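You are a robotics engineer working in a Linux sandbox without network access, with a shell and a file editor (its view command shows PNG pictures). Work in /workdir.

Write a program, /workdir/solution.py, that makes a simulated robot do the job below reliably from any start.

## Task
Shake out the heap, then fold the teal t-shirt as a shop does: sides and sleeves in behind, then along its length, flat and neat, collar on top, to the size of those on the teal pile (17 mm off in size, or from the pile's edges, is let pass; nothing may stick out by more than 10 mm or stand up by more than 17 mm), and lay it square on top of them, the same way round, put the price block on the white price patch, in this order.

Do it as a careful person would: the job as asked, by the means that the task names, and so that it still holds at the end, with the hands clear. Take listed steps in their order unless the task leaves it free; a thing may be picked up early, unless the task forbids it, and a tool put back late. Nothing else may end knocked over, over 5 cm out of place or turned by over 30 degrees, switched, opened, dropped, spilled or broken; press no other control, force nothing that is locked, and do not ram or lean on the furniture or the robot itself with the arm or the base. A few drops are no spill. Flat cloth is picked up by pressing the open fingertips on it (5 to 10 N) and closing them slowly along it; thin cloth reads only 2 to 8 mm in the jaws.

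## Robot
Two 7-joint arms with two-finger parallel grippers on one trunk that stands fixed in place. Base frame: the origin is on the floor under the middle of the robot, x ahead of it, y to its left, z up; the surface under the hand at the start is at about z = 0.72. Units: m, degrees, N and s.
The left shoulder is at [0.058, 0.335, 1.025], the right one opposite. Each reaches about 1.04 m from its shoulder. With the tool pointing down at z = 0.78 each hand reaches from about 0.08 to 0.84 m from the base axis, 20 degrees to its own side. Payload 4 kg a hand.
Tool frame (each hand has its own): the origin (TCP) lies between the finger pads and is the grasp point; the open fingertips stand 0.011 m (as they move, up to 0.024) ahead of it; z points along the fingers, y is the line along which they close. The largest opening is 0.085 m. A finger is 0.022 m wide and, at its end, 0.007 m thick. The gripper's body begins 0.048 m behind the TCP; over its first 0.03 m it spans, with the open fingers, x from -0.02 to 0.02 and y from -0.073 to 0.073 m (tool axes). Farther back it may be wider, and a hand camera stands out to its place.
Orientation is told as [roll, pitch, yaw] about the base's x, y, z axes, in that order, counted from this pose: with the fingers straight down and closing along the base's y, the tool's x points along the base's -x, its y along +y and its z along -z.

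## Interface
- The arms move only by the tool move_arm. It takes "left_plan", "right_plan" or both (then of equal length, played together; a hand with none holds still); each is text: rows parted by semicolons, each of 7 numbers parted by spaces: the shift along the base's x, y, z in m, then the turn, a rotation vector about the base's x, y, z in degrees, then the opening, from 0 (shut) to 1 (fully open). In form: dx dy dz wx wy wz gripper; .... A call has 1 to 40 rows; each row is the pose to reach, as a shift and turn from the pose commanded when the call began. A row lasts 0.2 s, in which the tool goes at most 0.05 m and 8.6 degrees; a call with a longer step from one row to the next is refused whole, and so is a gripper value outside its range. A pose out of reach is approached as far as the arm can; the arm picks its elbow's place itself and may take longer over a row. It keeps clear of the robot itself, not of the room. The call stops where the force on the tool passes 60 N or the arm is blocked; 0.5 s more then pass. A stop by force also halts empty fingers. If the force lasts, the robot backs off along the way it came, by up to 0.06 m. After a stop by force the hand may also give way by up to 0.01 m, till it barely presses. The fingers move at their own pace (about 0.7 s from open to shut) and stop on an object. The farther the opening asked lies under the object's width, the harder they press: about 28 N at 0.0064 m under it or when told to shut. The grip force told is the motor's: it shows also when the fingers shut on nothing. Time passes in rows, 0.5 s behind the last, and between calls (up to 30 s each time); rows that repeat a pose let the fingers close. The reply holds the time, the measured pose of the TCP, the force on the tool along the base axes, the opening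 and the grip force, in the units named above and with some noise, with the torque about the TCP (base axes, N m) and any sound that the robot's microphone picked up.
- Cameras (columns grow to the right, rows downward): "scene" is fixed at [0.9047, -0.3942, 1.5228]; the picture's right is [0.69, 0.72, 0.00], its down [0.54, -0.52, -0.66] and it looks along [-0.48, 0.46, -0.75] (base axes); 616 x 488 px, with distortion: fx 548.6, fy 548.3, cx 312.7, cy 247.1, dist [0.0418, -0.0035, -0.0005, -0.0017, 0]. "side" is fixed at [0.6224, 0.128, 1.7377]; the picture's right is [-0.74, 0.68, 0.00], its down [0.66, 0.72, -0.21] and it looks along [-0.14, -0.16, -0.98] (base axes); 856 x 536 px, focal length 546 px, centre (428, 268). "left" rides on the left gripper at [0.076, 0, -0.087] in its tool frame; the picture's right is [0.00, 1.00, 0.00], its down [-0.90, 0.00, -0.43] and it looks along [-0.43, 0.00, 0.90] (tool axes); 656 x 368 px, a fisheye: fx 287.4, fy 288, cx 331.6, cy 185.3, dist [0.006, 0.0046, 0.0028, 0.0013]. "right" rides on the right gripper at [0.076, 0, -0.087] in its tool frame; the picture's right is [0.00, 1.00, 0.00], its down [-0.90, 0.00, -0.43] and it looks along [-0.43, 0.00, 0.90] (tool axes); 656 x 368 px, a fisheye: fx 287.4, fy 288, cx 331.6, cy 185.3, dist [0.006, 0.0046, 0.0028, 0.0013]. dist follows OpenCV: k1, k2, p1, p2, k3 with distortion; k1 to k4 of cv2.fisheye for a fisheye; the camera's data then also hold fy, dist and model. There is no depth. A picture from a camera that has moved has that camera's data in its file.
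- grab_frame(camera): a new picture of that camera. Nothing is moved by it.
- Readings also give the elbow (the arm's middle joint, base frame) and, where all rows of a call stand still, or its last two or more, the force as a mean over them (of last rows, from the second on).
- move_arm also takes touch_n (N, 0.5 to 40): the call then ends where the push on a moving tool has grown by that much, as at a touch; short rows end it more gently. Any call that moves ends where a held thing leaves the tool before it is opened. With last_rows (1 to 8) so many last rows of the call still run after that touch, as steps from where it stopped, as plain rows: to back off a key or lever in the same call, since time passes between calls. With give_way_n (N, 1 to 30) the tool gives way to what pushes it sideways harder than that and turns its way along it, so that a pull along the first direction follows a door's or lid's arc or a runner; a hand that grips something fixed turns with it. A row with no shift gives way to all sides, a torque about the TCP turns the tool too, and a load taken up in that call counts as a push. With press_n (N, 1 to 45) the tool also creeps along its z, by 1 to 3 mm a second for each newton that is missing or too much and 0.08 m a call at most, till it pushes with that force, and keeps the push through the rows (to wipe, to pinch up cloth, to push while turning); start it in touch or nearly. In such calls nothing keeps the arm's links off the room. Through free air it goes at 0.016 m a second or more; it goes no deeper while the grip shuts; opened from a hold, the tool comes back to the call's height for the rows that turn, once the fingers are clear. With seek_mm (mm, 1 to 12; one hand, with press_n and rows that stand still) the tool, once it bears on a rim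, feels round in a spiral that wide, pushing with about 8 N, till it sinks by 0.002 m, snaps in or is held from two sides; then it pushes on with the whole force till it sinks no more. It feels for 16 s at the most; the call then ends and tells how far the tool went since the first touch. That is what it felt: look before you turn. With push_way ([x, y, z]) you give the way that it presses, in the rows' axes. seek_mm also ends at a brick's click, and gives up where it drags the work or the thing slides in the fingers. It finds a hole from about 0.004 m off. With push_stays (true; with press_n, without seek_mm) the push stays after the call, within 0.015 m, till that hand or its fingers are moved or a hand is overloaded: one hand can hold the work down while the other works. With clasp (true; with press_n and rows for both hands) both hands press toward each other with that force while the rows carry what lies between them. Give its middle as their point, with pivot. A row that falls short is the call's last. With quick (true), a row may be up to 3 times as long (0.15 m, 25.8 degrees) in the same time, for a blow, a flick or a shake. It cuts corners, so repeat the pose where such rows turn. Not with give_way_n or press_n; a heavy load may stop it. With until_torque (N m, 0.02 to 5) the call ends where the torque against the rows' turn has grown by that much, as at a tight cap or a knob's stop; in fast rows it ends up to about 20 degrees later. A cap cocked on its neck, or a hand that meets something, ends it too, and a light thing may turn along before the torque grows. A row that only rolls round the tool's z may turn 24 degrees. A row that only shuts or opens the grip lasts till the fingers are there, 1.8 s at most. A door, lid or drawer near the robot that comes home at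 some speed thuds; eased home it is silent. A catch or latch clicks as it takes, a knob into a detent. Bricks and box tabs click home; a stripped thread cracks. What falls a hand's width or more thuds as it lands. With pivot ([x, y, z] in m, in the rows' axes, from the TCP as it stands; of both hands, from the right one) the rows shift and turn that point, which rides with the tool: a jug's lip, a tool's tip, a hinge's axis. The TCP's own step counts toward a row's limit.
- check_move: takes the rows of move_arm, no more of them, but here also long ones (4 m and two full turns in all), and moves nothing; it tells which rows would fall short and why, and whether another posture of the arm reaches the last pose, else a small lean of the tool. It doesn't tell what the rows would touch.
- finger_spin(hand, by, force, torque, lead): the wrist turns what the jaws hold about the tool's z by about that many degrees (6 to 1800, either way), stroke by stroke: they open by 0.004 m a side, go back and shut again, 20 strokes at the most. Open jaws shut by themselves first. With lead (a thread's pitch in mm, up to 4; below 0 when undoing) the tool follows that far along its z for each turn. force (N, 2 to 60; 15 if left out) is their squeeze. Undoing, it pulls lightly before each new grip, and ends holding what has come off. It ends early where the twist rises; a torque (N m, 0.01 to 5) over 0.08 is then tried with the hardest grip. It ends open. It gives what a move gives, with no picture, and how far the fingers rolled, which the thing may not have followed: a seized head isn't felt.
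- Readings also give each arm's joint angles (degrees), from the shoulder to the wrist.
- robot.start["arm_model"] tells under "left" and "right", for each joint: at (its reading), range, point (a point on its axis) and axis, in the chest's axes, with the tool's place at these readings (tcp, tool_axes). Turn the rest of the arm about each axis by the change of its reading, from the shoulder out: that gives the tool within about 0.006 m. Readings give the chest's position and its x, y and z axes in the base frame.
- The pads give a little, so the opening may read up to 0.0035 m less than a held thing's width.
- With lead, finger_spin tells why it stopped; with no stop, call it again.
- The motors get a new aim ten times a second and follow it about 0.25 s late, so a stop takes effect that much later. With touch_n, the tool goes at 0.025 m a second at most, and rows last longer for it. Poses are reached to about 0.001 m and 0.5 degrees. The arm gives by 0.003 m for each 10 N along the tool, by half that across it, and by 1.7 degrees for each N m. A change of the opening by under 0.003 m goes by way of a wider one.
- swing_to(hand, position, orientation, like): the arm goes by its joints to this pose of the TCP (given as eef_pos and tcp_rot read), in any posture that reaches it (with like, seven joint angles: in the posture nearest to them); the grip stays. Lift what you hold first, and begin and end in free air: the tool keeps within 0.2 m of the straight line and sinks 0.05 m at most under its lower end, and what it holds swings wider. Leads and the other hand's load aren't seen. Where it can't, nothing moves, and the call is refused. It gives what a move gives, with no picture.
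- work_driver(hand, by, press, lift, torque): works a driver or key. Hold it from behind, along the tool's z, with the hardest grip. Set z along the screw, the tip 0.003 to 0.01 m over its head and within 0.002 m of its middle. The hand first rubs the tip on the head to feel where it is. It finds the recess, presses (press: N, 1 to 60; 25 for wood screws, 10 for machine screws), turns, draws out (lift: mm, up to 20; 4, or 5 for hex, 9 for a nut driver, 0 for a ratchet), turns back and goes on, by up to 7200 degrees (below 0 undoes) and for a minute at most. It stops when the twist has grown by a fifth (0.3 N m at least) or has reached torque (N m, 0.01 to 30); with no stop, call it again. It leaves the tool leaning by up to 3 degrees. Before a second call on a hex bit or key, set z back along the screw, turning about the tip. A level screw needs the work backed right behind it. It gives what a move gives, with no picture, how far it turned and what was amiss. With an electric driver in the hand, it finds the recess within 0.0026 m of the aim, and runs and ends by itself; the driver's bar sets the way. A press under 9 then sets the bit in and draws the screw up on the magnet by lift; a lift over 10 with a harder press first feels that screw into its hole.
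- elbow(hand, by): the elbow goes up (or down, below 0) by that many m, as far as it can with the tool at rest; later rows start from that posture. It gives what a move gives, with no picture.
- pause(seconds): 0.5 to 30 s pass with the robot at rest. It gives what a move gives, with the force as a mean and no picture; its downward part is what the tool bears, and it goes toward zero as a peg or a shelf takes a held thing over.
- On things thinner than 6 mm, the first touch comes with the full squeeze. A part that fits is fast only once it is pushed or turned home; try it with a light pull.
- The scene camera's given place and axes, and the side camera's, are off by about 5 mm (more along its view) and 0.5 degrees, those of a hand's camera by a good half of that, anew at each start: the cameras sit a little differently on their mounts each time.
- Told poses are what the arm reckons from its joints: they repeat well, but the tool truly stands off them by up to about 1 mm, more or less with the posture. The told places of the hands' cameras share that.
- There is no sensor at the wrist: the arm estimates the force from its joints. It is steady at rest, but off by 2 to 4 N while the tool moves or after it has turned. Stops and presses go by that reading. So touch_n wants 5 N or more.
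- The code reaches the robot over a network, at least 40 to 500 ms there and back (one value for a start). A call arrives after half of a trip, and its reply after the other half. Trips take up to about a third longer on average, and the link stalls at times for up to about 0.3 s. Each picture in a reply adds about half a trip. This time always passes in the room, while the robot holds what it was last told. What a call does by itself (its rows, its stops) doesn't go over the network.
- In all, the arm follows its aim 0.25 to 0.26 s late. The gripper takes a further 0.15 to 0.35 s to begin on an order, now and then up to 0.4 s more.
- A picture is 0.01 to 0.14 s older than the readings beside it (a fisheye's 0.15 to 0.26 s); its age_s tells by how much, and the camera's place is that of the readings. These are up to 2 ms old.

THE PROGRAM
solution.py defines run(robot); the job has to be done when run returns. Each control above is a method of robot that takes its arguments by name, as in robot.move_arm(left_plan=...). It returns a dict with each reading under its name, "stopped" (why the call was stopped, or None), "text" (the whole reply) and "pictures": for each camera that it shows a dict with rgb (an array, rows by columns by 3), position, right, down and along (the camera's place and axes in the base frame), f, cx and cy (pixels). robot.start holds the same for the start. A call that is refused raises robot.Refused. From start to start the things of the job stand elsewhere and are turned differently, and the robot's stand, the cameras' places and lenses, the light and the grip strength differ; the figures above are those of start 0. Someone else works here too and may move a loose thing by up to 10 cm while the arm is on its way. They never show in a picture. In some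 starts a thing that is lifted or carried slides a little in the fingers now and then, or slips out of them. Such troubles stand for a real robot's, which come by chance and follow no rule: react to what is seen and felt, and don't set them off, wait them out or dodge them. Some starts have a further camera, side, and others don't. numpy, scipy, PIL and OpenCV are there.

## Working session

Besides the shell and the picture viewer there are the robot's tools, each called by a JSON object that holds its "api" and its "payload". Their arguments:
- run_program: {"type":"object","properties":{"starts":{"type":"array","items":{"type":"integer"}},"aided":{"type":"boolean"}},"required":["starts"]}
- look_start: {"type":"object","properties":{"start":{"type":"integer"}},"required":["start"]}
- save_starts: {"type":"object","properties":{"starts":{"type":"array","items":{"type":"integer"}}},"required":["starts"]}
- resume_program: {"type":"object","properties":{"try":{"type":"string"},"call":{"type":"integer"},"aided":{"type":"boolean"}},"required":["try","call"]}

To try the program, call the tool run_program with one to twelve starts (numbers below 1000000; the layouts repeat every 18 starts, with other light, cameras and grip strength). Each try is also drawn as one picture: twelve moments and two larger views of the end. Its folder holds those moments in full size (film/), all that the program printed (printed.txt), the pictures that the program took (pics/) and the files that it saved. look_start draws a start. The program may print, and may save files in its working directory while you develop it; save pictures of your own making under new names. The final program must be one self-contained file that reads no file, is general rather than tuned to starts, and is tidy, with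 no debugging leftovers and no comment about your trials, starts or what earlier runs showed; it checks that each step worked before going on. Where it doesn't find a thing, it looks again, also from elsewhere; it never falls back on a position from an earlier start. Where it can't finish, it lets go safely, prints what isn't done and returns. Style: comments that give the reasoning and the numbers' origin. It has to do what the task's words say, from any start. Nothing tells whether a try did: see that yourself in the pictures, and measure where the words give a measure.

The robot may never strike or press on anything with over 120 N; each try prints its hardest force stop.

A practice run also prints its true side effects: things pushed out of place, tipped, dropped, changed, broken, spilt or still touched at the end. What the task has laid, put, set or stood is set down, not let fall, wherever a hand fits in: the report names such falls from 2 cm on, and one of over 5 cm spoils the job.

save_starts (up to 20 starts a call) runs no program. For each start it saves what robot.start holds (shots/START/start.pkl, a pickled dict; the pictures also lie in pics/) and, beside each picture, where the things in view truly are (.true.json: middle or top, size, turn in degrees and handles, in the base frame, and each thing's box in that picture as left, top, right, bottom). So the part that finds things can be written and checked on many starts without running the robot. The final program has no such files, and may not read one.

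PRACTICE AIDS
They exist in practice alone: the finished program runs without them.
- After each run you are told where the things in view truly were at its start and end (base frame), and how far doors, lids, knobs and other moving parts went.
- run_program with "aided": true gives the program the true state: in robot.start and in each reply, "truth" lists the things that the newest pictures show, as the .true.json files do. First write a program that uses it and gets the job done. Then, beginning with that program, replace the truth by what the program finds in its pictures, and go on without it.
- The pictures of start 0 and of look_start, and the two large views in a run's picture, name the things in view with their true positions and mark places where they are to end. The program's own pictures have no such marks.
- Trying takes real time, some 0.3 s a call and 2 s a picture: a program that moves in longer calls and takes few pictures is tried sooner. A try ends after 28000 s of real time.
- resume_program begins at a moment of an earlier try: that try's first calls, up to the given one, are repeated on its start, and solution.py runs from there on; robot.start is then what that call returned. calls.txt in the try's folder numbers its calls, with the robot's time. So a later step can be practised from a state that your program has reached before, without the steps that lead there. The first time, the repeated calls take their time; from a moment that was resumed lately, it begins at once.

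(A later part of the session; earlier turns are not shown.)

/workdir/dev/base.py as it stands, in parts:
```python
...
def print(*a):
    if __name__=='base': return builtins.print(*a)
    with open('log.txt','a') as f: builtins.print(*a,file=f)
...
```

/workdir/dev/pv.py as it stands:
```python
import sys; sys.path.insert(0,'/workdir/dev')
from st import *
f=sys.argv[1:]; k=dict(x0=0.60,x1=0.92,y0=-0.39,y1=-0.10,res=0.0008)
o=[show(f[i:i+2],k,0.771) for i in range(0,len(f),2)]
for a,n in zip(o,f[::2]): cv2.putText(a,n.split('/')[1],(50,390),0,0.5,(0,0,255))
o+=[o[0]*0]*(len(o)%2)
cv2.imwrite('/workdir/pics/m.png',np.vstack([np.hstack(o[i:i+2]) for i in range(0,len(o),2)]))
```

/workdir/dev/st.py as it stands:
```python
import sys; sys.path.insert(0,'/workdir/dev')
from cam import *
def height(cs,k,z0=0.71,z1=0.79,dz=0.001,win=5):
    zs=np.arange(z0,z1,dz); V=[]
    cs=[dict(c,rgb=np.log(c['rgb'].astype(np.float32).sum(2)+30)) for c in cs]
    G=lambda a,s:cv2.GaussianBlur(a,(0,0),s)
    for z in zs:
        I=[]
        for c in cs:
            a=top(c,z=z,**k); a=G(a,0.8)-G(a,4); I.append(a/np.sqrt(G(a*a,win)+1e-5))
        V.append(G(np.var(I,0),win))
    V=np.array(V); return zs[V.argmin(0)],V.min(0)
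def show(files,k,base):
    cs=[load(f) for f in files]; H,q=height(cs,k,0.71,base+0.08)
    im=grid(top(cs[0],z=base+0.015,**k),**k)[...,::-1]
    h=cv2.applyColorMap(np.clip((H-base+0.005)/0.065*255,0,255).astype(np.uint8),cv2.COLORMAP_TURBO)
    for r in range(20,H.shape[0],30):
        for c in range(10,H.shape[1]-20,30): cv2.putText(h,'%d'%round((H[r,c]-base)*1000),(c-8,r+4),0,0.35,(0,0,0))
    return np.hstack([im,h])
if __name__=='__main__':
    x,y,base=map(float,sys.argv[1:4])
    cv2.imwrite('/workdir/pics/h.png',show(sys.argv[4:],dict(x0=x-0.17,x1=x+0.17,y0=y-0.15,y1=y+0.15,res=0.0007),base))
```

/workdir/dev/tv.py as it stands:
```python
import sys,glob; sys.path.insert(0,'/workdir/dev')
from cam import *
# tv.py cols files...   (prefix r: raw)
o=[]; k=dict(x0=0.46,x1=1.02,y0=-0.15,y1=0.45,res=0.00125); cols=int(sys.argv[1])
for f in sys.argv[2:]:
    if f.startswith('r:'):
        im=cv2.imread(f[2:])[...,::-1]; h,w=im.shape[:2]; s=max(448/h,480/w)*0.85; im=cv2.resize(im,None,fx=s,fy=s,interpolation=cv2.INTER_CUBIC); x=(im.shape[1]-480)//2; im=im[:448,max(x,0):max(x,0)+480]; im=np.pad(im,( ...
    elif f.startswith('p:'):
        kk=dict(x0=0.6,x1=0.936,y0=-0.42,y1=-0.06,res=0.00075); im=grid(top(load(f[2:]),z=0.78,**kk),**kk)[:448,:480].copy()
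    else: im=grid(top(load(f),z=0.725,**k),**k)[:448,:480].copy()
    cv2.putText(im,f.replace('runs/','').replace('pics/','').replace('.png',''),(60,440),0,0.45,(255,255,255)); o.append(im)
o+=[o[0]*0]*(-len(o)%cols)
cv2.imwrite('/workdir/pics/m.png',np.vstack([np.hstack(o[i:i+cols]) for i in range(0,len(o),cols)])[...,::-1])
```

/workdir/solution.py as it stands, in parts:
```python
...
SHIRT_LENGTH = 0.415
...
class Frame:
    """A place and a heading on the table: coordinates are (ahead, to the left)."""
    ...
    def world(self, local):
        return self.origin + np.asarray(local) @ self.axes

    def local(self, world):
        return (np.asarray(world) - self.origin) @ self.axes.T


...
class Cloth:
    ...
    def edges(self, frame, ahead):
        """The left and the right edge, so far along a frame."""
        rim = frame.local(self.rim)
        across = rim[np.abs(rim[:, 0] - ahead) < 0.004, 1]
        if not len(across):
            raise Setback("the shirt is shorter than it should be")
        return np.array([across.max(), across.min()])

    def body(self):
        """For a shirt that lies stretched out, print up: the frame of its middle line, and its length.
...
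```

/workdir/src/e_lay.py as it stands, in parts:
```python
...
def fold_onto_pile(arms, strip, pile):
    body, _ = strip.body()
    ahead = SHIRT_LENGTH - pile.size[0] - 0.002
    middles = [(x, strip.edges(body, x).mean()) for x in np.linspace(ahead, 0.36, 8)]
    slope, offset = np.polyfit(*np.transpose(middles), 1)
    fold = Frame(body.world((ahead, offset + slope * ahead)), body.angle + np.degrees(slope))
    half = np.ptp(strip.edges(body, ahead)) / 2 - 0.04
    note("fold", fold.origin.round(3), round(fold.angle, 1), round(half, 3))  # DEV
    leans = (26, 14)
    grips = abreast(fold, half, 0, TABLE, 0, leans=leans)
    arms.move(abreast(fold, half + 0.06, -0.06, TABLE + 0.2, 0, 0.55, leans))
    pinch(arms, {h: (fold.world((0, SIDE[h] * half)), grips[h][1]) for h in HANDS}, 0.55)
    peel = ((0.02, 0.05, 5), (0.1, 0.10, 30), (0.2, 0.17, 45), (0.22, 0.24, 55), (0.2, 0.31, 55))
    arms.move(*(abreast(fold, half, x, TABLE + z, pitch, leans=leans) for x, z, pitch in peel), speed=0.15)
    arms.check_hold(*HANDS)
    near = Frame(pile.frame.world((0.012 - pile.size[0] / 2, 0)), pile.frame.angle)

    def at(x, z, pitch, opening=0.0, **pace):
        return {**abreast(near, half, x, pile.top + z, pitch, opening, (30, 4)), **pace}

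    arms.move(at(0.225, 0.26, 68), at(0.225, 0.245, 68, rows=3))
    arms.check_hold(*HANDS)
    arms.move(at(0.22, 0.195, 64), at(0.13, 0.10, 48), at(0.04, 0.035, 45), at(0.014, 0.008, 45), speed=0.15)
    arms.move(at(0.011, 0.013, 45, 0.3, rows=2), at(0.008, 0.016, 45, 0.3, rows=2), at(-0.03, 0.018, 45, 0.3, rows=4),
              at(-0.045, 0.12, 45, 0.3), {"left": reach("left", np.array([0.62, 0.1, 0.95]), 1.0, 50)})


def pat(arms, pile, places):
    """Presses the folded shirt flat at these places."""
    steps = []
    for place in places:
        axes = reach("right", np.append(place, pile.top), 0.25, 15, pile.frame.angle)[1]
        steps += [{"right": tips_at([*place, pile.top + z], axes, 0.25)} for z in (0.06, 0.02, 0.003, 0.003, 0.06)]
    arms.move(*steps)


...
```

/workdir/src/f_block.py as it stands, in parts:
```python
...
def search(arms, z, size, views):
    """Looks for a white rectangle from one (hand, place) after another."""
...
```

```bash
cd /workdir && python3 - <<'EOF'
s=open('src/e_lay.py').read()
s=s.replace('''    ahead = SHIRT_LENGTH - pile.size[0] - 0.002
    middles = [(x, strip.edges(body, x).mean()) for x in np.linspace(ahead, 0.36, 8)]
    slope, offset = np.polyfit(*np.transpose(middles), 1)
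    fold = Frame(body.world((ahead, offset + slope * ahead)), body.angle + np.degrees(slope))
    half = np.ptp(strip.edges(body, ahead)) / 2 - 0.04
''','''    stations = np.linspace(0.18, 0.36, 10)
    slope, offset = np.polyfit(stations, [strip.edges(body, x).mean() for x in stations], 1)
    middle = Frame(body.world((0, offset)), body.angle + np.degrees(slope))
    fold = Frame(middle.world((middle.local(strip.rim)[:, 0].max() - pile.size[0] - 0.002, 0)), middle.angle)
    half = np.ptp(strip.edges(fold, 0)) / 2 - 0.04
''')
s=s.replace('''0.25, 15, pile.frame.angle)[1]''','''0.15, 15, pile.frame.angle, -10)[1]''').replace('''axes, 0.25)} for z''','''axes, 0.15)} for z''')
open('src/e_lay.py','w').write(s)
EOF
cat src/[a-z]_*.py > solution.py; for p in 0.781,-0.258,2 0.752,-0.25,-5 0.78,-0.231,6; do echo $p; PILE=$p BLOCK=0.53,0.38,-120 SEQ=022_start0/pics/047,022_start0/pics/057,022_start0/pics/068 python3 dev/mock.py 3 /tmp/patch.py | cut -c1-220; done; grep -a "move_block" /tmp/mock/log.txt | head -3
```

```text
0.781,-0.258,2
call 22 ['fold_sides:634', 'tuck:622'] rows 16 {'arms': 0.038} {'left': [9, 59, -6, 39, 4, 50, 1], 'right': [37, 30, 4, 94, 17, 35, -41]}
call 47 ['fold_onto_pile:723', 'pinch:456'] rows 13 {'arms': 0.037} {'left': [3, 63, 4, 62, -35, 59, -75], 'right': [18, 74, -30, 40, 14, 56, 64]}
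call 48 ['stack_shirt:752', 'fold_onto_pile:725'] rows 16 {'arms': 0.022} {'left': [-6, 46, -15, 68, -46, 19, -41], 'right': [26, 59, -11, 38, 31, 29, 54]}
call 49 ['stack_shirt:752', 'fold_onto_pile:732'] rows 12 {'arms': 0.015, 'post': 0.024} {'left': [41, 66, 25, 40, -56, 8, -67], 'right': [6, 44, 12, 84, 35, -20, 50]}
call 50 ['stack_shirt:752', 'fold_onto_pile:734'] rows 13 {'arms': 0.013, 'post': 0.024} {'left': [33, 64, -19, 78, -45, -20, -62], 'right': [12, 48, 19, 116, 30, -33, 56]}
call 51 ['stack_shirt:752', 'fold_onto_pile:735'] rows 25 {'arms': 0.013} {'left': [19, 24, -4, 117, -3, -11, 5], 'right': [10, 27, 15, 124, 40, -21, 52]}
call 58 ['stack_shirt:754', 'pat:745'] rows 40 {'post': 0.025} {'right': [9, 64, 12, 39, 0, 60, -1]}
call 59 ['stack_shirt:754', 'pat:745'] rows 20 {'post': 0.022} {'right': [13, 46, 13, 76, 2, 43, -3]}
mock ok, t 133.20000000000002 calls 89 3:1.0/1.0 12:1.0/0.3 15:1.0/1.0 18:0.4/0.4 19:0.0/0.0 22:1.0/1.0 26:0.4/0.4 27:0.0/0.0 30:1.0/1.0 46:0.6/0.6 47:0.0/0.0 51:1.0/0.3 52:1.0/1.0 58:1.0/0.1 60:1.0/1.0 72:0.0/1.0 75:0.9
0.752,-0.25,-5
call 22 ['fold_sides:634', 'tuck:622'] rows 16 {'arms': 0.038} {'left': [9, 59, -6, 39, 4, 50, 1], 'right': [37, 30, 4, 94, 17, 35, -41]}
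call 47 ['fold_onto_pile:723', 'pinch:456'] rows 13 {'arms': 0.037} {'left': [3, 63, 4, 62, -35, 59, -75], 'right': [18, 74, -30, 40, 14, 56, 64]}
call 48 ['stack_shirt:752', 'fold_onto_pile:725'] rows 16 {'arms': 0.022} {'left': [-6, 46, -15, 68, -46, 19, -41], 'right': [27, 59, -11, 38, 31, 29, 54]}
call 49 ['stack_shirt:752', 'fold_onto_pile:732'] rows 12 {'arms': 0.015} {'left': [30, 62, -8, 47, -50, 1, -44], 'right': [25, 43, 36, 93, 28, -24, 40]}
call 50 ['stack_shirt:752', 'fold_onto_pile:734'] rows 13 {'arms': 0.013} {'left': [20, 66, -37, 85, -38, -24, -51], 'right': [31, 50, 35, 123, 24, -37, 43]}
call 51 ['stack_shirt:752', 'fold_onto_pile:735'] rows 24 {'arms': 0.013} {'left': [16, 24, -8, 117, -13, -12, 15], 'right': [37, 28, 38, 131, 30, -22, 45]}
call 58 ['stack_shirt:754', 'pat:745'] rows 40 {'post': 0.027} {'right': [15, 62, 26, 45, -12, 62, -4]}
mock ok, t 132.8 calls 89 3:1.0/1.0 12:1.0/0.3 15:1.0/1.0 18:0.4/0.4 19:0.0/0.0 22:1.0/1.0 26:0.4/0.4 27:0.0/0.0 30:1.0/1.0 46:0.6/0.6 47:0.0/0.0 51:1.0/0.3 52:1.0/1.0 58:1.0/0.1 60:1.0/1.0 72:0.0/1.0 75:0.9/1.0 76:1.0/1
0.78,-0.231,6
call 22 ['fold_sides:634', 'tuck:622'] rows 16 {'arms': 0.038} {'left': [9, 59, -6, 39, 4, 50, 1], 'right': [37, 30, 4, 94, 18, 35, -42]}
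call 47 ['fold_onto_pile:723', 'pinch:456'] rows 13 {'arms': 0.037} {'left': [3, 63, 4, 62, -35, 59, -75], 'right': [18, 74, -31, 40, 16, 56, 63]}
call 48 ['stack_shirt:752', 'fold_onto_pile:725'] rows 16 {'arms': 0.022} {'left': [-6, 46, -15, 68, -46, 19, -41], 'right': [26, 59, -12, 38, 32, 29, 54]}
call 49 ['stack_shirt:752', 'fold_onto_pile:732'] rows 11 {'arms': 0.015} {'left': [41, 62, 21, 49, -64, 2, -56], 'right': [5, 44, 7, 83, 38, -19, 51]}
call 50 ['stack_shirt:752', 'fold_onto_pile:734'] rows 13 {'arms': 0.013} {'left': [33, 62, -19, 81, -47, -24, -64], 'right': [10, 48, 15, 115, 32, -32, 58]}
call 51 ['stack_shirt:752', 'fold_onto_pile:735'] rows 25 {'arms': 0.013} {'left': [18, 24, -5, 117, -6, -11, 7], 'right': [6, 27, 11, 123, 43, -21, 52]}
mock ok, t 133.0 calls 89 3:1.0/1.0 12:1.0/0.3 15:1.0/1.0 18:0.4/0.4 19:0.0/0.0 22:1.0/1.0 26:0.4/0.4 27:0.0/0.0 30:1.0/1.0 46:0.6/0.6 47:0.0/0.0 51:1.0/0.3 52:1.0/1.0 58:1.0/0.1 60:1.0/1.0 72:0.0/1.0 75:0.9/1.0 76:1.0/1
```

{"api": "run_program", "payload": {"starts": [1,2,4,5,7,10,13,14], "aided": true}}

```text
start 1: the program ran to its end; ended at 334 s after 149 calls; force stops 0; side effects: mk tee is still touched; picture: runs/029_start1/film.png
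truly, at the start (base frame, m): teal t-shirt middle [0.742, 0.123, 0.755], its own corners (two of the hem, then the upper outer ends) [[0.735, 0.08, 0.721], [0.715, 0.13, 0.722], [0.733, 0.239, 0.721], [0.8, 0.084, 0.721]], the middle of its top edge [0.743, 0.153, 0.777], 18% lying open; price block middle [0.568, 0.35, 0.735], turned -78.0 degrees; white price patch top [0.571, -0.207, 0.729], turned -96.0 degrees; market board middle [0.706, -0.221, 0.724], turned -96.0 degrees; folded teal t-shirt middle [0.753, -0.229, 0.76], turned -95.0 degrees; folded teal t-shirt middle [0.751, -0.231, 0.739], turned -98.0 degrees
truly, at the end (base frame, m): teal t-shirt middle [0.548, 0.137, 0.694], its own corners (two of the hem, then the upper outer ends) [[0.443, 0.26, 0.553], [0.466, 0.012, 0.519], [0.617, -0.004, 0.721], [0.602, 0.267, 0.721]], the middle of its top edge [0.711, 0.131, 0.747], 46% lying open; price block middle [0.568, 0.35, 0.735], turned -78.0 degrees; white price patch top [0.571, -0.207, 0.729], turned -96.0 degrees; market board middle [0.706, -0.221, 0.724], turned -96.0 degrees; folded teal t-shirt middle [0.751, -0.231, 0.739], turned -98.0 degrees; folded teal t-shirt middle [0.753, -0.229, 0.76], turned -95.0 degrees
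ERR Setback('a move was stopped in row 19 (right hand): the held thing left the tool; the commanded pose is now the measured one')

start 2: the program ran to its end; ended at 352 s after 126 calls; force stops 0; side effects: none; picture: runs/029_start2/film.png
truly, at the start (base frame, m): teal t-shirt middle [0.742, 0.123, 0.755], its own corners (two of the hem, then the upper outer ends) [[0.735, 0.08, 0.721], [0.715, 0.13, 0.722], [0.733, 0.239, 0.721], [0.8, 0.084, 0.721]], the middle of its top edge [0.743, 0.153, 0.777], 18% lying open; price block middle [0.573, 0.375, 0.735], turned -108.0 degrees; white price patch top [0.582, -0.236, 0.729], turned -85.0 degrees
truly, at the end (base frame, m): teal t-shirt middle [0.737, 0.133, 0.729], its own corners (two of the hem, then the upper outer ends) [[0.775, 0.044, 0.736], [0.534, -0.028, 0.722], [0.877, -0.021, 0.726], [0.755, 0.269, 0.736]], the middle of its top edge [0.877, 0.236, 0.729], 60% lying open; price block middle [0.573, 0.375, 0.735], turned -108.0 degrees; white price patch top [0.582, -0.236, 0.729], turned -85.0 degrees; market board middle [0.717, -0.225, 0.724], turned -85.0 degrees; folded teal t-shirt middle [0.765, -0.224, 0.76], turned -84.0 degrees; folded teal t-shirt middle [0.765, -0.218, 0.739], turned -87.0 degrees
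ERR Setback('the shirt does not lie open')

start 4: the program ran to its end; ended at 274 s after 132 calls; force stops 0; side effects: none; picture: runs/029_start4/film.png
truly, at the start (base frame, m): teal t-shirt middle [0.745, 0.146, 0.752], its own corners (two of the hem, then the upper outer ends) [[0.666, 0.141, 0.721], [0.738, 0.151, 0.721], [0.794, 0.048, 0.721], [0.69, 0.223, 0.721]], the middle of its top edge [0.829, 0.124, 0.725], 20% lying open; price block middle [0.578, 0.353, 0.735], turned -88.0 degrees; white price patch top [0.585, -0.243, 0.729], turned -84.0 degrees
truly, at the end (base frame, m): teal t-shirt middle [0.773, -0.228, 0.781], its own corners (two of the hem, then the upper outer ends) [[0.874, -0.162, 0.782], [0.879, -0.271, 0.781], [0.831, -0.189, 0.785], [0.812, -0.26, 0.778]], the middle of its top edge [0.865, -0.191, 0.782], 28% lying open; price block middle [0.586, -0.244, 0.744], turned -84.0 degrees; white price patch top [0.585, -0.243, 0.729], turned -84.0 degrees; bottle of white paint middle [0.837, -0.48, 1.179], turned -99.0 degrees; folded teal t-shirt middle [0.767, -0.227, 0.76], turned -83.0 degrees; market board middle [0.719, -0.229, 0.724], turned -84.0 degrees; folded teal t-shirt middle [0.767, -0.219, 0.739], turned -85.0 degrees; bottle cap middle [0.837, -0.48, 1.256], turned -99.0 degrees

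start 5: the program ran to its end; ended at 460 s after 196 calls; force stops 0; side effects: none; picture: runs/029_start5/film.png
truly, at the start (base frame, m): teal t-shirt middle [0.742, 0.124, 0.755], its own corners (two of the hem, then the upper outer ends) [[0.735, 0.08, 0.721], [0.715, 0.13, 0.722], [0.732, 0.24, 0.721], [0.8, 0.084, 0.721]], the middle of its top edge [0.743, 0.153, 0.777], 18% lying open; price block middle [0.545, 0.363, 0.735], turned -73.0 degrees; white price patch top [0.568, -0.249, 0.729], turned -89.0 degrees; market board middle [0.703, -0.247, 0.724], turned -89.0 degrees; folded teal t-shirt middle [0.751, -0.249, 0.76], turned -88.0 degrees; folded teal t-shirt middle [0.75, -0.245, 0.739], turned -90.0 degrees
truly, at the end (base frame, m): teal t-shirt middle [0.756, -0.253, 0.782], its own corners (two of the hem, then the upper outer ends) [[0.84, -0.205, 0.777], [0.824, -0.295, 0.777], [0.813, -0.239, 0.788], [0.793, -0.304, 0.779]], the middle of its top edge [0.864, -0.217, 0.77], 28% lying open; price block middle [0.569, -0.251, 0.744], turned -90.0 degrees; white price patch top [0.568, -0.249, 0.729], turned -89.0 degrees; bottle of white paint middle [0.837, -0.48, 1.179], turned -99.0 degrees; folded teal t-shirt middle [0.751, -0.249, 0.76], turned -88.0 degrees; folded teal t-shirt middle [0.75, -0.245, 0.739], turned -90.0 degrees; market board middle [0.703, -0.247, 0.724], turned -89.0 degrees; bottle cap middle [0.837, -0.48, 1.256], turned -99.0 degrees

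start 7: the program ran to its end; ended at 329 s after 138 calls; force stops 0; side effects: none; picture: runs/029_start7/film.png
truly, at the start (base frame, m): teal t-shirt middle [0.742, 0.123, 0.755], its own corners (two of the hem, then the upper outer ends) [[0.735, 0.08, 0.721], [0.715, 0.13, 0.722], [0.733, 0.239, 0.721], [0.8, 0.084, 0.721]], the middle of its top edge [0.743, 0.153, 0.777], 18% lying open; price block middle [0.576, 0.358, 0.735], turned -62.0 degrees; white price patch top [0.571, -0.224, 0.729], turned -95.0 degrees; market board middle [0.705, -0.237, 0.724], turned -95.0 degrees; folded teal t-shirt middle [0.752, -0.244, 0.76], turned -94.0 degrees; folded teal t-shirt middle [0.751, -0.245, 0.739], turned -97.0 degrees
truly, at the end (base frame, m): teal t-shirt middle [0.729, 0.106, 0.725], its own corners (two of the hem, then the upper outer ends) [[0.498, -0.055, 0.723], [0.512, 0.263, 0.733], [0.81, 0.211, 0.721], [0.788, -0.036, 0.721]], the middle of its top edge [0.926, 0.106, 0.722], 87% lying open; price block middle [0.576, 0.358, 0.735], turned -62.0 degrees; white price patch top [0.571, -0.224, 0.729], turned -95.0 degrees; folded teal t-shirt middle [0.752, -0.244, 0.76], turned -94.0 degrees; folded teal t-shirt middle [0.751, -0.245, 0.739], turned -97.0 degrees; market board middle [0.705, -0.237, 0.724], turned -95.0 degrees; yellow tea towel middle [1.068, -0.274, 0.743], its own corners [[1.048, -0.239, 0.721], [1.015, -0.359, 0.726], [1.049, -0.353, 0.768], [1.193, -0.172, 0.72]], 22% lying open
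ERR Setback('the shirt does not lie open')

start 10: the program ran to its end; ended at 170 s after 64 calls; force stops 0; side effects: none; picture: runs/029_start10/film.png
truly, at the start (base frame, m): teal t-shirt middle [0.742, 0.123, 0.755], its own corners (two of the hem, then the upper outer ends) [[0.735, 0.08, 0.721], [0.715, 0.13, 0.722], [0.733, 0.239, 0.721], [0.8, 0.084, 0.721]], the middle of its top edge [0.743, 0.153, 0.777], 18% lying open; price block middle [0.579, 0.379, 0.735], turned -62.0 degrees; white price patch top [0.598, -0.244, 0.729], turned -85.0 degrees; market board middle [0.732, -0.232, 0.724], turned -85.0 degrees; folded teal t-shirt middle [0.78, -0.231, 0.76], turned -84.0 degrees; folded teal t-shirt middle [0.78, -0.224, 0.739], turned -86.0 degrees
truly, at the end (base frame, m): teal t-shirt middle [0.747, 0.122, 0.729], its own corners (two of the hem, then the upper outer ends) [[0.551, 0.135, 0.721], [0.516, 0.085, 0.722], [0.861, 0.17, 0.741], [0.875, 0.242, 0.731]], the middle of its top edge [0.934, 0.104, 0.722], 52% lying open; price block middle [0.579, 0.379, 0.735], turned -62.0 degrees; white price patch top [0.598, -0.244, 0.729], turned -85.0 degrees
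ERR Setback('the sides are not folded in evenly')

start 13: the program ran to its end; ended at 362 s after 152 calls; force stops 0; side effects: none; picture: runs/029_start13/film.png
truly, at the start (base frame, m): teal t-shirt middle [0.739, 0.127, 0.752], its own corners (two of the hem, then the upper outer ends) [[0.818, 0.132, 0.721], [0.746, 0.123, 0.721], [0.69, 0.226, 0.721], [0.794, 0.051, 0.721]], the middle of its top edge [0.655, 0.15, 0.725], 20% lying open; price block middle [0.543, 0.35, 0.735], turned -68.0 degrees; white price patch top [0.581, -0.253, 0.729], turned -88.0 degrees; market board middle [0.716, -0.249, 0.724], turned -88.0 degrees; folded teal t-shirt middle [0.764, -0.25, 0.76], turned -87.0 degrees
truly, at the end (base frame, m): teal t-shirt middle [0.776, -0.255, 0.783], its own corners (two of the hem, then the upper outer ends) [[0.842, -0.173, 0.773], [0.87, -0.297, 0.775], [0.837, -0.233, 0.79], [0.858, -0.256, 0.778]], the middle of its top edge [0.882, -0.268, 0.768], 29% lying open; price block middle [0.583, -0.254, 0.744], turned -88.0 degrees; white price patch top [0.581, -0.253, 0.729], turned -88.0 degrees; folded teal t-shirt middle [0.764, -0.25, 0.76], turned -87.0 degrees; market board middle [0.716, -0.249, 0.724], turned -88.0 degrees; folded teal t-shirt middle [0.764, -0.246, 0.739], turned -90.0 degrees

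start 14: the program ran to its end; ended at 162 s after 61 calls; force stops 0; side effects: none; picture: runs/029_start14/film.png
truly, at the start (base frame, m): teal t-shirt middle [0.742, 0.123, 0.755], its own corners (two of the hem, then the upper outer ends) [[0.735, 0.08, 0.721], [0.715, 0.13, 0.722], [0.733, 0.239, 0.721], [0.8, 0.084, 0.721]], the middle of its top edge [0.743, 0.153, 0.777], 18% lying open; price block middle [0.532, 0.344, 0.735], turned -81.0 degrees; white price patch top [0.599, -0.257, 0.729], turned -89.0 degrees; market board middle [0.734, -0.256, 0.724], turned -89.0 degrees; folded teal t-shirt middle [0.781, -0.258, 0.76], turned -88.0 degrees; folded teal t-shirt middle [0.78, -0.254, 0.739], turned -91.0 degrees
truly, at the end (base frame, m): teal t-shirt middle [0.738, 0.104, 0.729], its own corners (two of the hem, then the upper outer ends) [[0.526, 0.175, 0.722], [0.517, 0.109, 0.722], [0.864, 0.132, 0.725], [0.836, 0.048, 0.721]], the middle of its top edge [0.924, 0.105, 0.722], 47% lying open; price block middle [0.532, 0.344, 0.735], turned -81.0 degrees; white price patch top [0.599, -0.257, 0.729], turned -89.0 degrees
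ERR TypeError("unsupported operand type(s) for -: 'NoneType' and 'float'")
```

```bash
cd /workdir && cat > dev/ov.py <<'EOF'
import sys,glob,re,json,subprocess
# ov.py run_start [filter] : pictures in the order of the looks in the log
def looks(d):
    P=[p for p in sorted(glob.glob(d+'/pics/*.png')) if not p.split('/')[-1].startswith('000')]
    L=[l for l in open(d+'/log.txt') if re.match(r'#\d+ look',l)]
    return list(zip(L,P[len(P)-len(L):]))
if __name__=='__main__':
    f=sys.argv[1]
    for n in sys.argv[2:]:
        n,_,sl=n.partition(':')
        for d in sorted(glob.glob('runs/'+n),key=lambda s:int(s.split('start')[1])):
            P=[p for l,p in looks(d) if re.search(f,l.split('(')[0])]
            if sl:
                try: P=eval('P[%s]'%sl)
                except IndexError: P=[]
            print(*([P] if isinstance(P,str) else P))
EOF
cat > dev/sl.sh <<'EOF'
#!/bin/bash
# short log
for d in "$@"; do echo "== $d"; grep -av "^#" $d/log.txt | grep -av "^t:\|^left_\|^right_\|^  \|^Trace\|^tip\|^label\|^$" | cut -c1-170 | tr '\n' '|' | sed 's/|cloth/\ncloth/g; s/|body/\nbody/g' | sed -E 's/([0-9]\.[0-9]{3})[0-9]+/\1/g'; echo; done
EOF
chmod +x dev/sl.sh; dev/sl.sh runs/029_*
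```

```text
== runs/029_start1
pile [ 0.753 -0.23 ] -4.9 [0.228 0.184]|top 0.770
cloth 27336 0.0|fit [ 0.524 -0.116] 53 0.55|span 0.414
cloth 70636 0.35|fit [0.488 0.003] 38 0.55
cloth 103359 0.86|fit [0.786 0.361] -100 0.68|span 0.381
cloth 63141 0.0|fit [1.044 0.008] 170 0.66|span 0.412
cloth 69283 0.0|fit [0.667 0.341] -89 0.66|span 0.410
cloth 88485 0.0|fit [0.452 0.113] -3 0.39|span 0.451
cloth 101366 0.0|fit [0.633 0.338] -67 0.92|span 0.478
cloth 104345 0.52|fit [0.53  0.104] 14 0.76|<run_path>.Setback: a move was stopped in row 19 (right hand): the held thing left the tool; the commanded pose is now the measured one|
== runs/029_start10
pile [ 0.779 -0.226] 6.3 [0.226 0.183]|top 0.769
cloth 26397 0.0|fit [ 0.497 -0.087] 44 0.52|span 0.397
cloth 83026 0.12|fit [0.485 0.04 ] 33 0.93
cloth 117635 0.9|open? [0.534 0.124] -3.6 0.435 [0.313 0.305 0.293]
body 0.9 [0.534 0.124] -3.6 0.435 0.271 [[161, -151], [150, -155], [132, -158], [125, -157], [144, -135]]
body 0.76 [0.538 0.087] 6.0 0.446 0.276 [[130, -113], [119, -126], [95, -141], [117, -152], [122, -139]]|first [0.089 0.091]
body 0.95 [0.536 0.126] -2.4 0.432 0.273 [[87, -93], [89, -87], [92, -83], [130, -83], [116, -85]]|<run_path>.Setback: the sides are not folded in evenly|
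== runs/029_start13
pile [ 0.766 -0.25 ] 2.7 [0.226 0.183]|top 0.767
cloth 27597 0.0|fit [1.017 0.317] -147 0.54|span 0.467
cloth 94300 0.0|fit [0.494 0.116] 7 1.0|span 0.481
cloth 100146 0.83|fit [0.497 0.097] 13 0.99
cloth 129430 0.91|open? [0.521 0.107] -1.4 0.437 [0.292 0.288 0.29 ]
body 0.91 [0.521 0.107] -1.4 0.437 0.275 [[145, -147], [144, -144], [149, -142], [201, -190], [160, -154]]
body 0.92 [0.532 0.072] 10.0 0.435 0.277 [[116, -106], [109, -113], [93, -127], [77, -213], [65, -140]]|first [0.08  0.071]
body 0.96 [0.531 0.082] 4.4 0.428 0.276 [[86, -96], [85, -81], [86, -78], [80, -83], [77, -98]]|pile [ 0.766 -0.25 ] 3.1 [0.227 0.184]|fold [0.716 0.101] -0.4 0.042|
== runs/029_start14
pile [ 0.781 -0.255] 1.2 [0.228 0.184]|top 0.770
cloth 26145 0.0|fit [ 0.492 -0.085] 44 0.52|span 0.406
cloth 83354 0.23|fit [0.499 0.037] 32 0.87
cloth 120133 0.94|open? [0.528 0.137] -7.3 0.435 [0.306 0.297 0.287]
body 0.94 [0.528 0.137] -7.3 0.435 0.278 [[154, -152], [148, -148], [142, -144], [144, -163], [156, -135]]
body 0.98 [0.535 0.104] 3.1 0.444 0.275 [[127, -113], [114, -120], [89, -128], [73, -197], [67, -131]]|first [0.08  0.083]|TypeError: unsupported operand type(s) for -: 'NoneType' and 'float'|
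== runs/029_start2
pile [ 0.763 -0.224] 5.7 [0.228 0.185]|top 0.769
cloth 26518 0.0|fit [ 0.493 -0.092] 45 0.51|span 0.401
cloth 81303 0.2|fit [0.493 0.03 ] 33 0.85
cloth 118500 0.93|open? [0.529 0.131] -6.6 0.434 [0.308 0.296 0.286]|fit [0.526 0.141] -6 0.72
cloth 115112 0.73|fit [0.521 0.111] -8 0.7
cloth 106819 0.57|fit [0.915 0.169] -169 0.54|span 0.414
cloth 79291 0.78|fit [0.608 0.347] -65 0.93|span 0.455
cloth 96920 0.0|fit [0.509 0.085] 12 1.0
cloth 124155 0.0|fit [0.529 0.099] 1 0.8|span 0.435|<run_path>.Setback: the shirt does not lie open|
== runs/029_start4
pile [ 0.769 -0.227] 7.4 [0.228 0.184]|top 0.768
cloth 29342 0.02|fit [ 0.615 -0.147] 60 0.55|span 0.457
cloth 99471 0.89|fit [0.526 0.089] 14 0.65
cloth 121903 0.93|open? [0.519 0.113] -2.3 0.44 [0.302 0.297 0.292]
body 0.93 [0.519 0.113] -2.3 0.44 0.279 [[149, -153], [149, -148], [147, -143], [156, -154], [137, -138]]
body 0.97 [0.529 0.088] 8.0 0.445 0.275 [[127, -114], [113, -118], [97, -127], [79, -169], [67, -132]]|first [0.08  0.082]
body 1.01 [0.526 0.119] -0.6 0.442 0.281 [[87, -92], [87, -86], [85, -81], [81, -86], [74, -92]]|pile [ 0.769 -0.227] 7.4 [0.229 0.184]|fold [0.713 0.119] -4.4 0.043|
== runs/029_start5
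pile [ 0.745 -0.251] 2.9 [0.224 0.182]|top 0.767
cloth 26706 0.0|fit [ 0.509 -0.112] 50 0.54|span 0.406
cloth 82320 0.18|fit [0.496 0.032] 33 0.89
cloth 118318 0.93|open? [0.524 0.124] -5.9 0.433 [0.308 0.296 0.282]|fit [0.522 0.135] -6 0.93
cloth 114408 0.88|fit [0.526 0.119] -7 0.7
cloth 108926 0.66|fit [ 0.561 -0.136] 55 0.49|span 0.486
cloth 98860 0.0|fit [0.535 0.067] 21 0.99|span 0.495
cloth 102480 0.89|fit [0.513 0.089] 16 0.97
cloth 129101 0.92|open? [0.526 0.118] -4.5 0.443 [0.317 0.312 0.307]
body 0.92 [0.526 0.118] -4.5 0.443 0.273 [[155, -161], [157, -155], [158, -148], [165, -169], [150, -135]]
body 0.97 [0.533 0.077] 7.5 0.446 0.273 [[127, -114], [117, -123], [96, -133], [76, -187], [58, -131]]|first [0.074 0.078]
body 0.92 [0.52  0.102] -0.6 0.432 0.277 [[84, -89], [85, -84], [78, -86], [72, -92], [61, -106]]|pile [ 0.746 -0.25 ] 2.4 [0.225 0.183]|fold [0.702 0.098] -7.4 0.043|
== runs/029_start7
pile [ 0.748 -0.243] -3.8 [0.226 0.183]|top 0.769
cloth 26890 0.0|fit [0.861 0.438] -117 0.48|span 0.397
cloth 84949 0.18|fit [0.477 0.044] 37 0.8
cloth 92279 0.86|fit [0.789 0.346] -102 0.54|span 0.375
cloth 83729 0.0|fit [0.738 0.317] -110 0.7|span 0.403
cloth 75182 0.0|fit [0.478 0.107] 17 0.86
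cloth 91297 0.47|fit [0.931 0.062] 177 0.68|span 0.440
cloth 83716 0.85|fit [0.594 0.348] -58 1.0|span 0.478
cloth 95632 0.0|fit [0.525 0.099] 15 1.0|<run_path>.Setback: the shirt does not lie open|
```

```bash
cd /workdir && cat >> dev/tv.py <<'EOF'
im=cv2.imread('/workdir/pics/m.png'); s=min(1,1900/im.shape[1],1300/im.shape[0]); cv2.imwrite('/workdir/pics/m.png',cv2.resize(im,None,fx=s,fy=s,interpolation=cv2.INTER_AREA))
EOF
python3 dev/tv.py 8 $(python3 dev/ov.py see_shirt 029_start2 029_start7 029_start5::8 029_start1 )
```

```text
(no output)
```

View /workdir/pics/m.png

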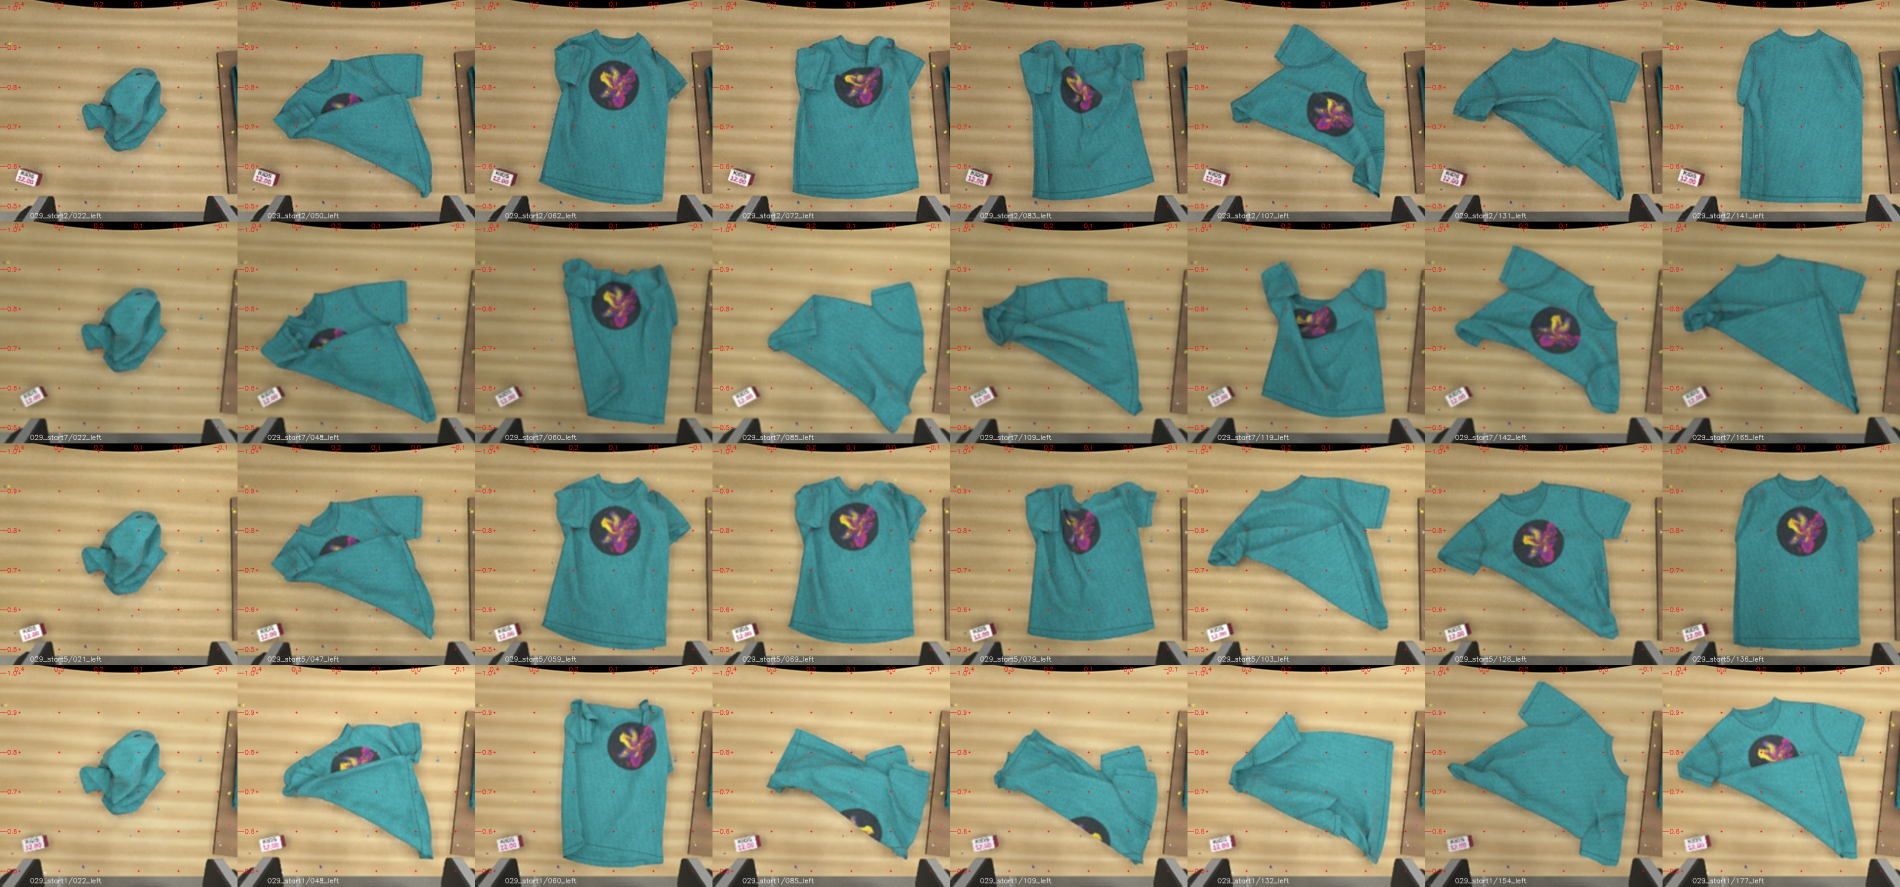

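```bash
cd /workdir && python3 dev/tv.py 5 $(for k in -3 -2 -1; do python3 dev/ov.py see_shirt 029_start4:$k 029_start5:$k 029_start13:$k 029_start10:$k 029_start14:$k; done)
```

```text
(no output)
```

View /workdir/pics/m.png

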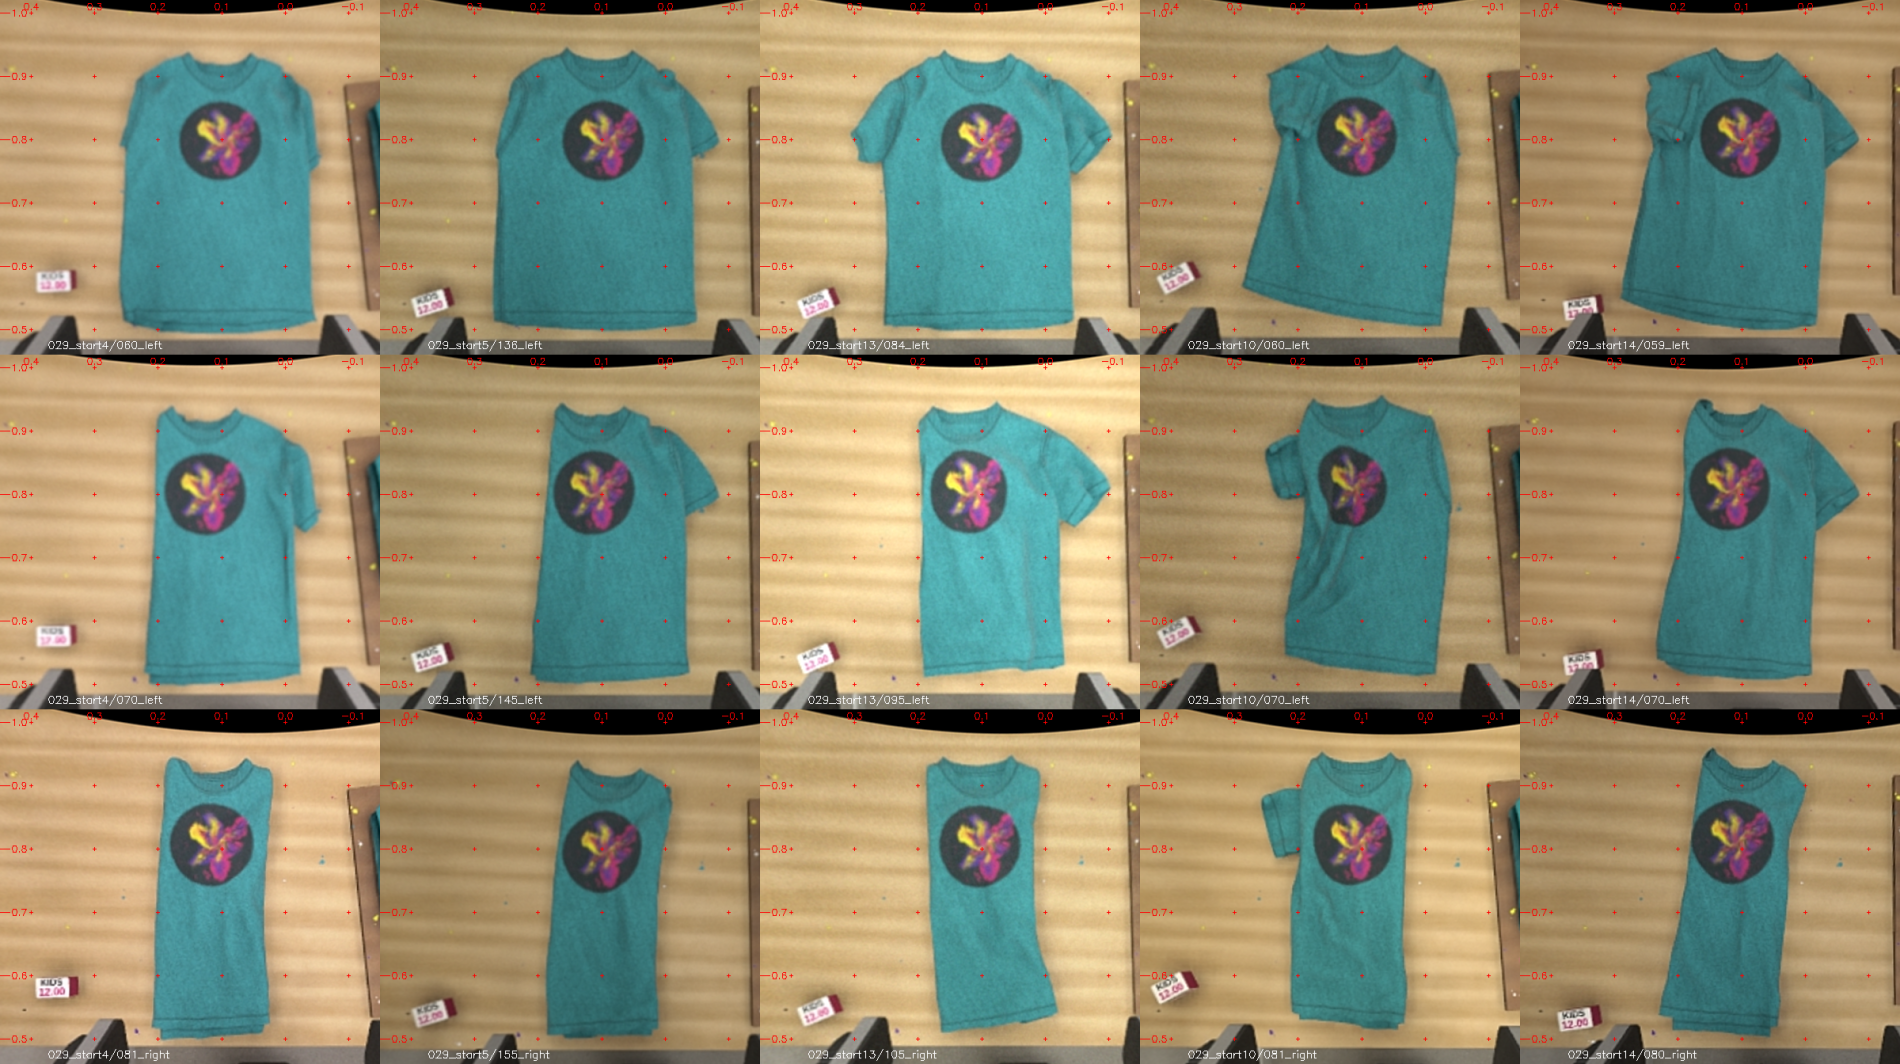

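```bash
cd /workdir && sed -i 's/y0=-0.39,y1=-0.10,res=0.0008/y0=-0.39,y1=-0.09,res=0.0008/' dev/pv.py; python3 dev/pv.py $(python3 dev/ov.py stereo_pair 029_start4:-4: 029_start5:-4: 029_start13:-4:); for n in 4 5 13; do grep -a "look.*stereo" runs/029_start$n/log.txt | tail -3 | sed 's/.*neck//'; done; grep -a "STOP" runs/029_*/log.txt | cut -c1-260 | grep -v touch
```

```text
', [0.865, -0.194, 0.782], 'top', 0.82, 'open', 0.28)
', [0.865, -0.191, 0.782], 'top', 0.806, 'open', 0.28)
', [0.865, -0.191, 0.782], 'top', 0.806, 'open', 0.28)
', [0.86, -0.219, 0.772], 'top', 0.806, 'open', 0.27)
', [0.864, -0.217, 0.77], 'top', 0.8, 'open', 0.28)
', [0.864, -0.217, 0.77], 'top', 0.8, 'open', 0.28)
', [0.879, -0.269, 0.769], 'top', 0.813, 'open', 0.28)
', [0.882, -0.268, 0.768], 'top', 0.806, 'open', 0.29)
', [0.882, -0.268, 0.768], 'top', 0.806, 'open', 0.29)
runs/029_start1/log.txt:#13 move_ stack_shirt real 47 t 30.6 STOP stopped in row 13 (right hand): the force on the tool changed by as much as was asked; the commanded pose now lies on the row's line, as far along as the tool got | l [0.564, 0.336, 1.055] w85.2
runs/029_start1/log.txt:#149 move_ stack_shirt/shake_out/spread_by_shoulders real 2531 t 333.6 STOP stopped in row 19 (right hand): the held thing left the tool; the commanded pose is now the measured one | l [0.668, 0.22, 0.813] w2.4 g29 F[3, 0, 0] | r [0.669
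runs/029_start10/log.txt:#13 move_ stack_shirt real 47 t 31.7 STOP stopped in row 13 (right hand): the force on the tool changed by as much as was asked; the commanded pose now lies on the row's line, as far along as the tool got | l [0.565, 0.336, 1.055] w85.
runs/029_start13/log.txt:#13 move_ stack_shirt real 49 t 33.1 STOP stopped in row 14 (right hand): the force on the tool changed by as much as was asked; the commanded pose now lies on the row's line, as far along as the tool got | l [0.566, 0.335, 1.055] w85.
runs/029_start13/log.txt:#122 move_ place_block/move_block real 1937 t 309.6 STOP stopped in row 6 (left hand): the force on the tool changed by as much as was asked; the commanded pose now lies on the row's line, as far along as the tool got | l [0.579, 0.03,
runs/029_start13/log.txt:#132 move_ place_block/move_block real 1969 t 333.6 STOP stopped in row 6 (right hand): the force on the tool changed by as much as was asked; the commanded pose now lies on the row's line, as far along as the tool got | l [0.565, 0.33
runs/029_start14/log.txt:#13 move_ stack_shirt real 46 t 32.3 STOP stopped in row 13 (right hand): the force on the tool changed by as much as was asked; the commanded pose now lies on the row's line, as far along as the tool got | l [0.565, 0.335, 1.055] w85.
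runs/029_start2/log.txt:#13 move_ stack_shirt real 48 t 34.0 STOP stopped in row 13 (right hand): the force on the tool changed by as much as was asked; the commanded pose now lies on the row's line, as far along as the tool got | l [0.565, 0.335, 1.055] w85.1
runs/029_start4/log.txt:#13 move_ stack_shirt real 50 t 32.1 STOP stopped in row 14 (right hand): the force on the tool changed by as much as was asked; the commanded pose now lies on the row's line, as far along as the tool got | l [0.565, 0.335, 1.054] w85.1
runs/029_start4/log.txt:#112 move_ place_block/move_block real 1624 t 250.9 STOP stopped in row 6 (right hand): the force on the tool changed by as much as was asked; the commanded pose now lies on the row's line, as far along as the tool got | l [0.566, 0.335
runs/029_start5/log.txt:#13 move_ stack_shirt real 46 t 29.8 STOP stopped in row 15 (right hand): the force on the tool changed by as much as was asked; the commanded pose now lies on the row's line, as far along as the tool got | l [0.566, 0.335, 1.054] w85.3
runs/029_start5/log.txt:#166 move_ place_block/move_block real 2794 t 417.1 STOP stopped in row 6 (left hand): the force on the tool changed by as much as was asked; the commanded pose now lies on the row's line, as far along as the tool got | l [0.58, 0.029, 
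runs/029_start5/log.txt:#176 move_ place_block/move_block real 2828 t 436.5 STOP stopped in row 5 (right hand): the force on the tool changed by as much as was asked; the commanded pose now lies on the row's line, as far along as the tool got | l [0.565, 0.335
runs/029_start7/log.txt:#13 move_ stack_shirt real 48 t 31.7 STOP stopped in row 14 (right hand): the force on the tool changed by as much as was asked; the commanded pose now lies on the row's line, as far along as the tool got | l [0.565, 0.335, 1.054] w85.1
```

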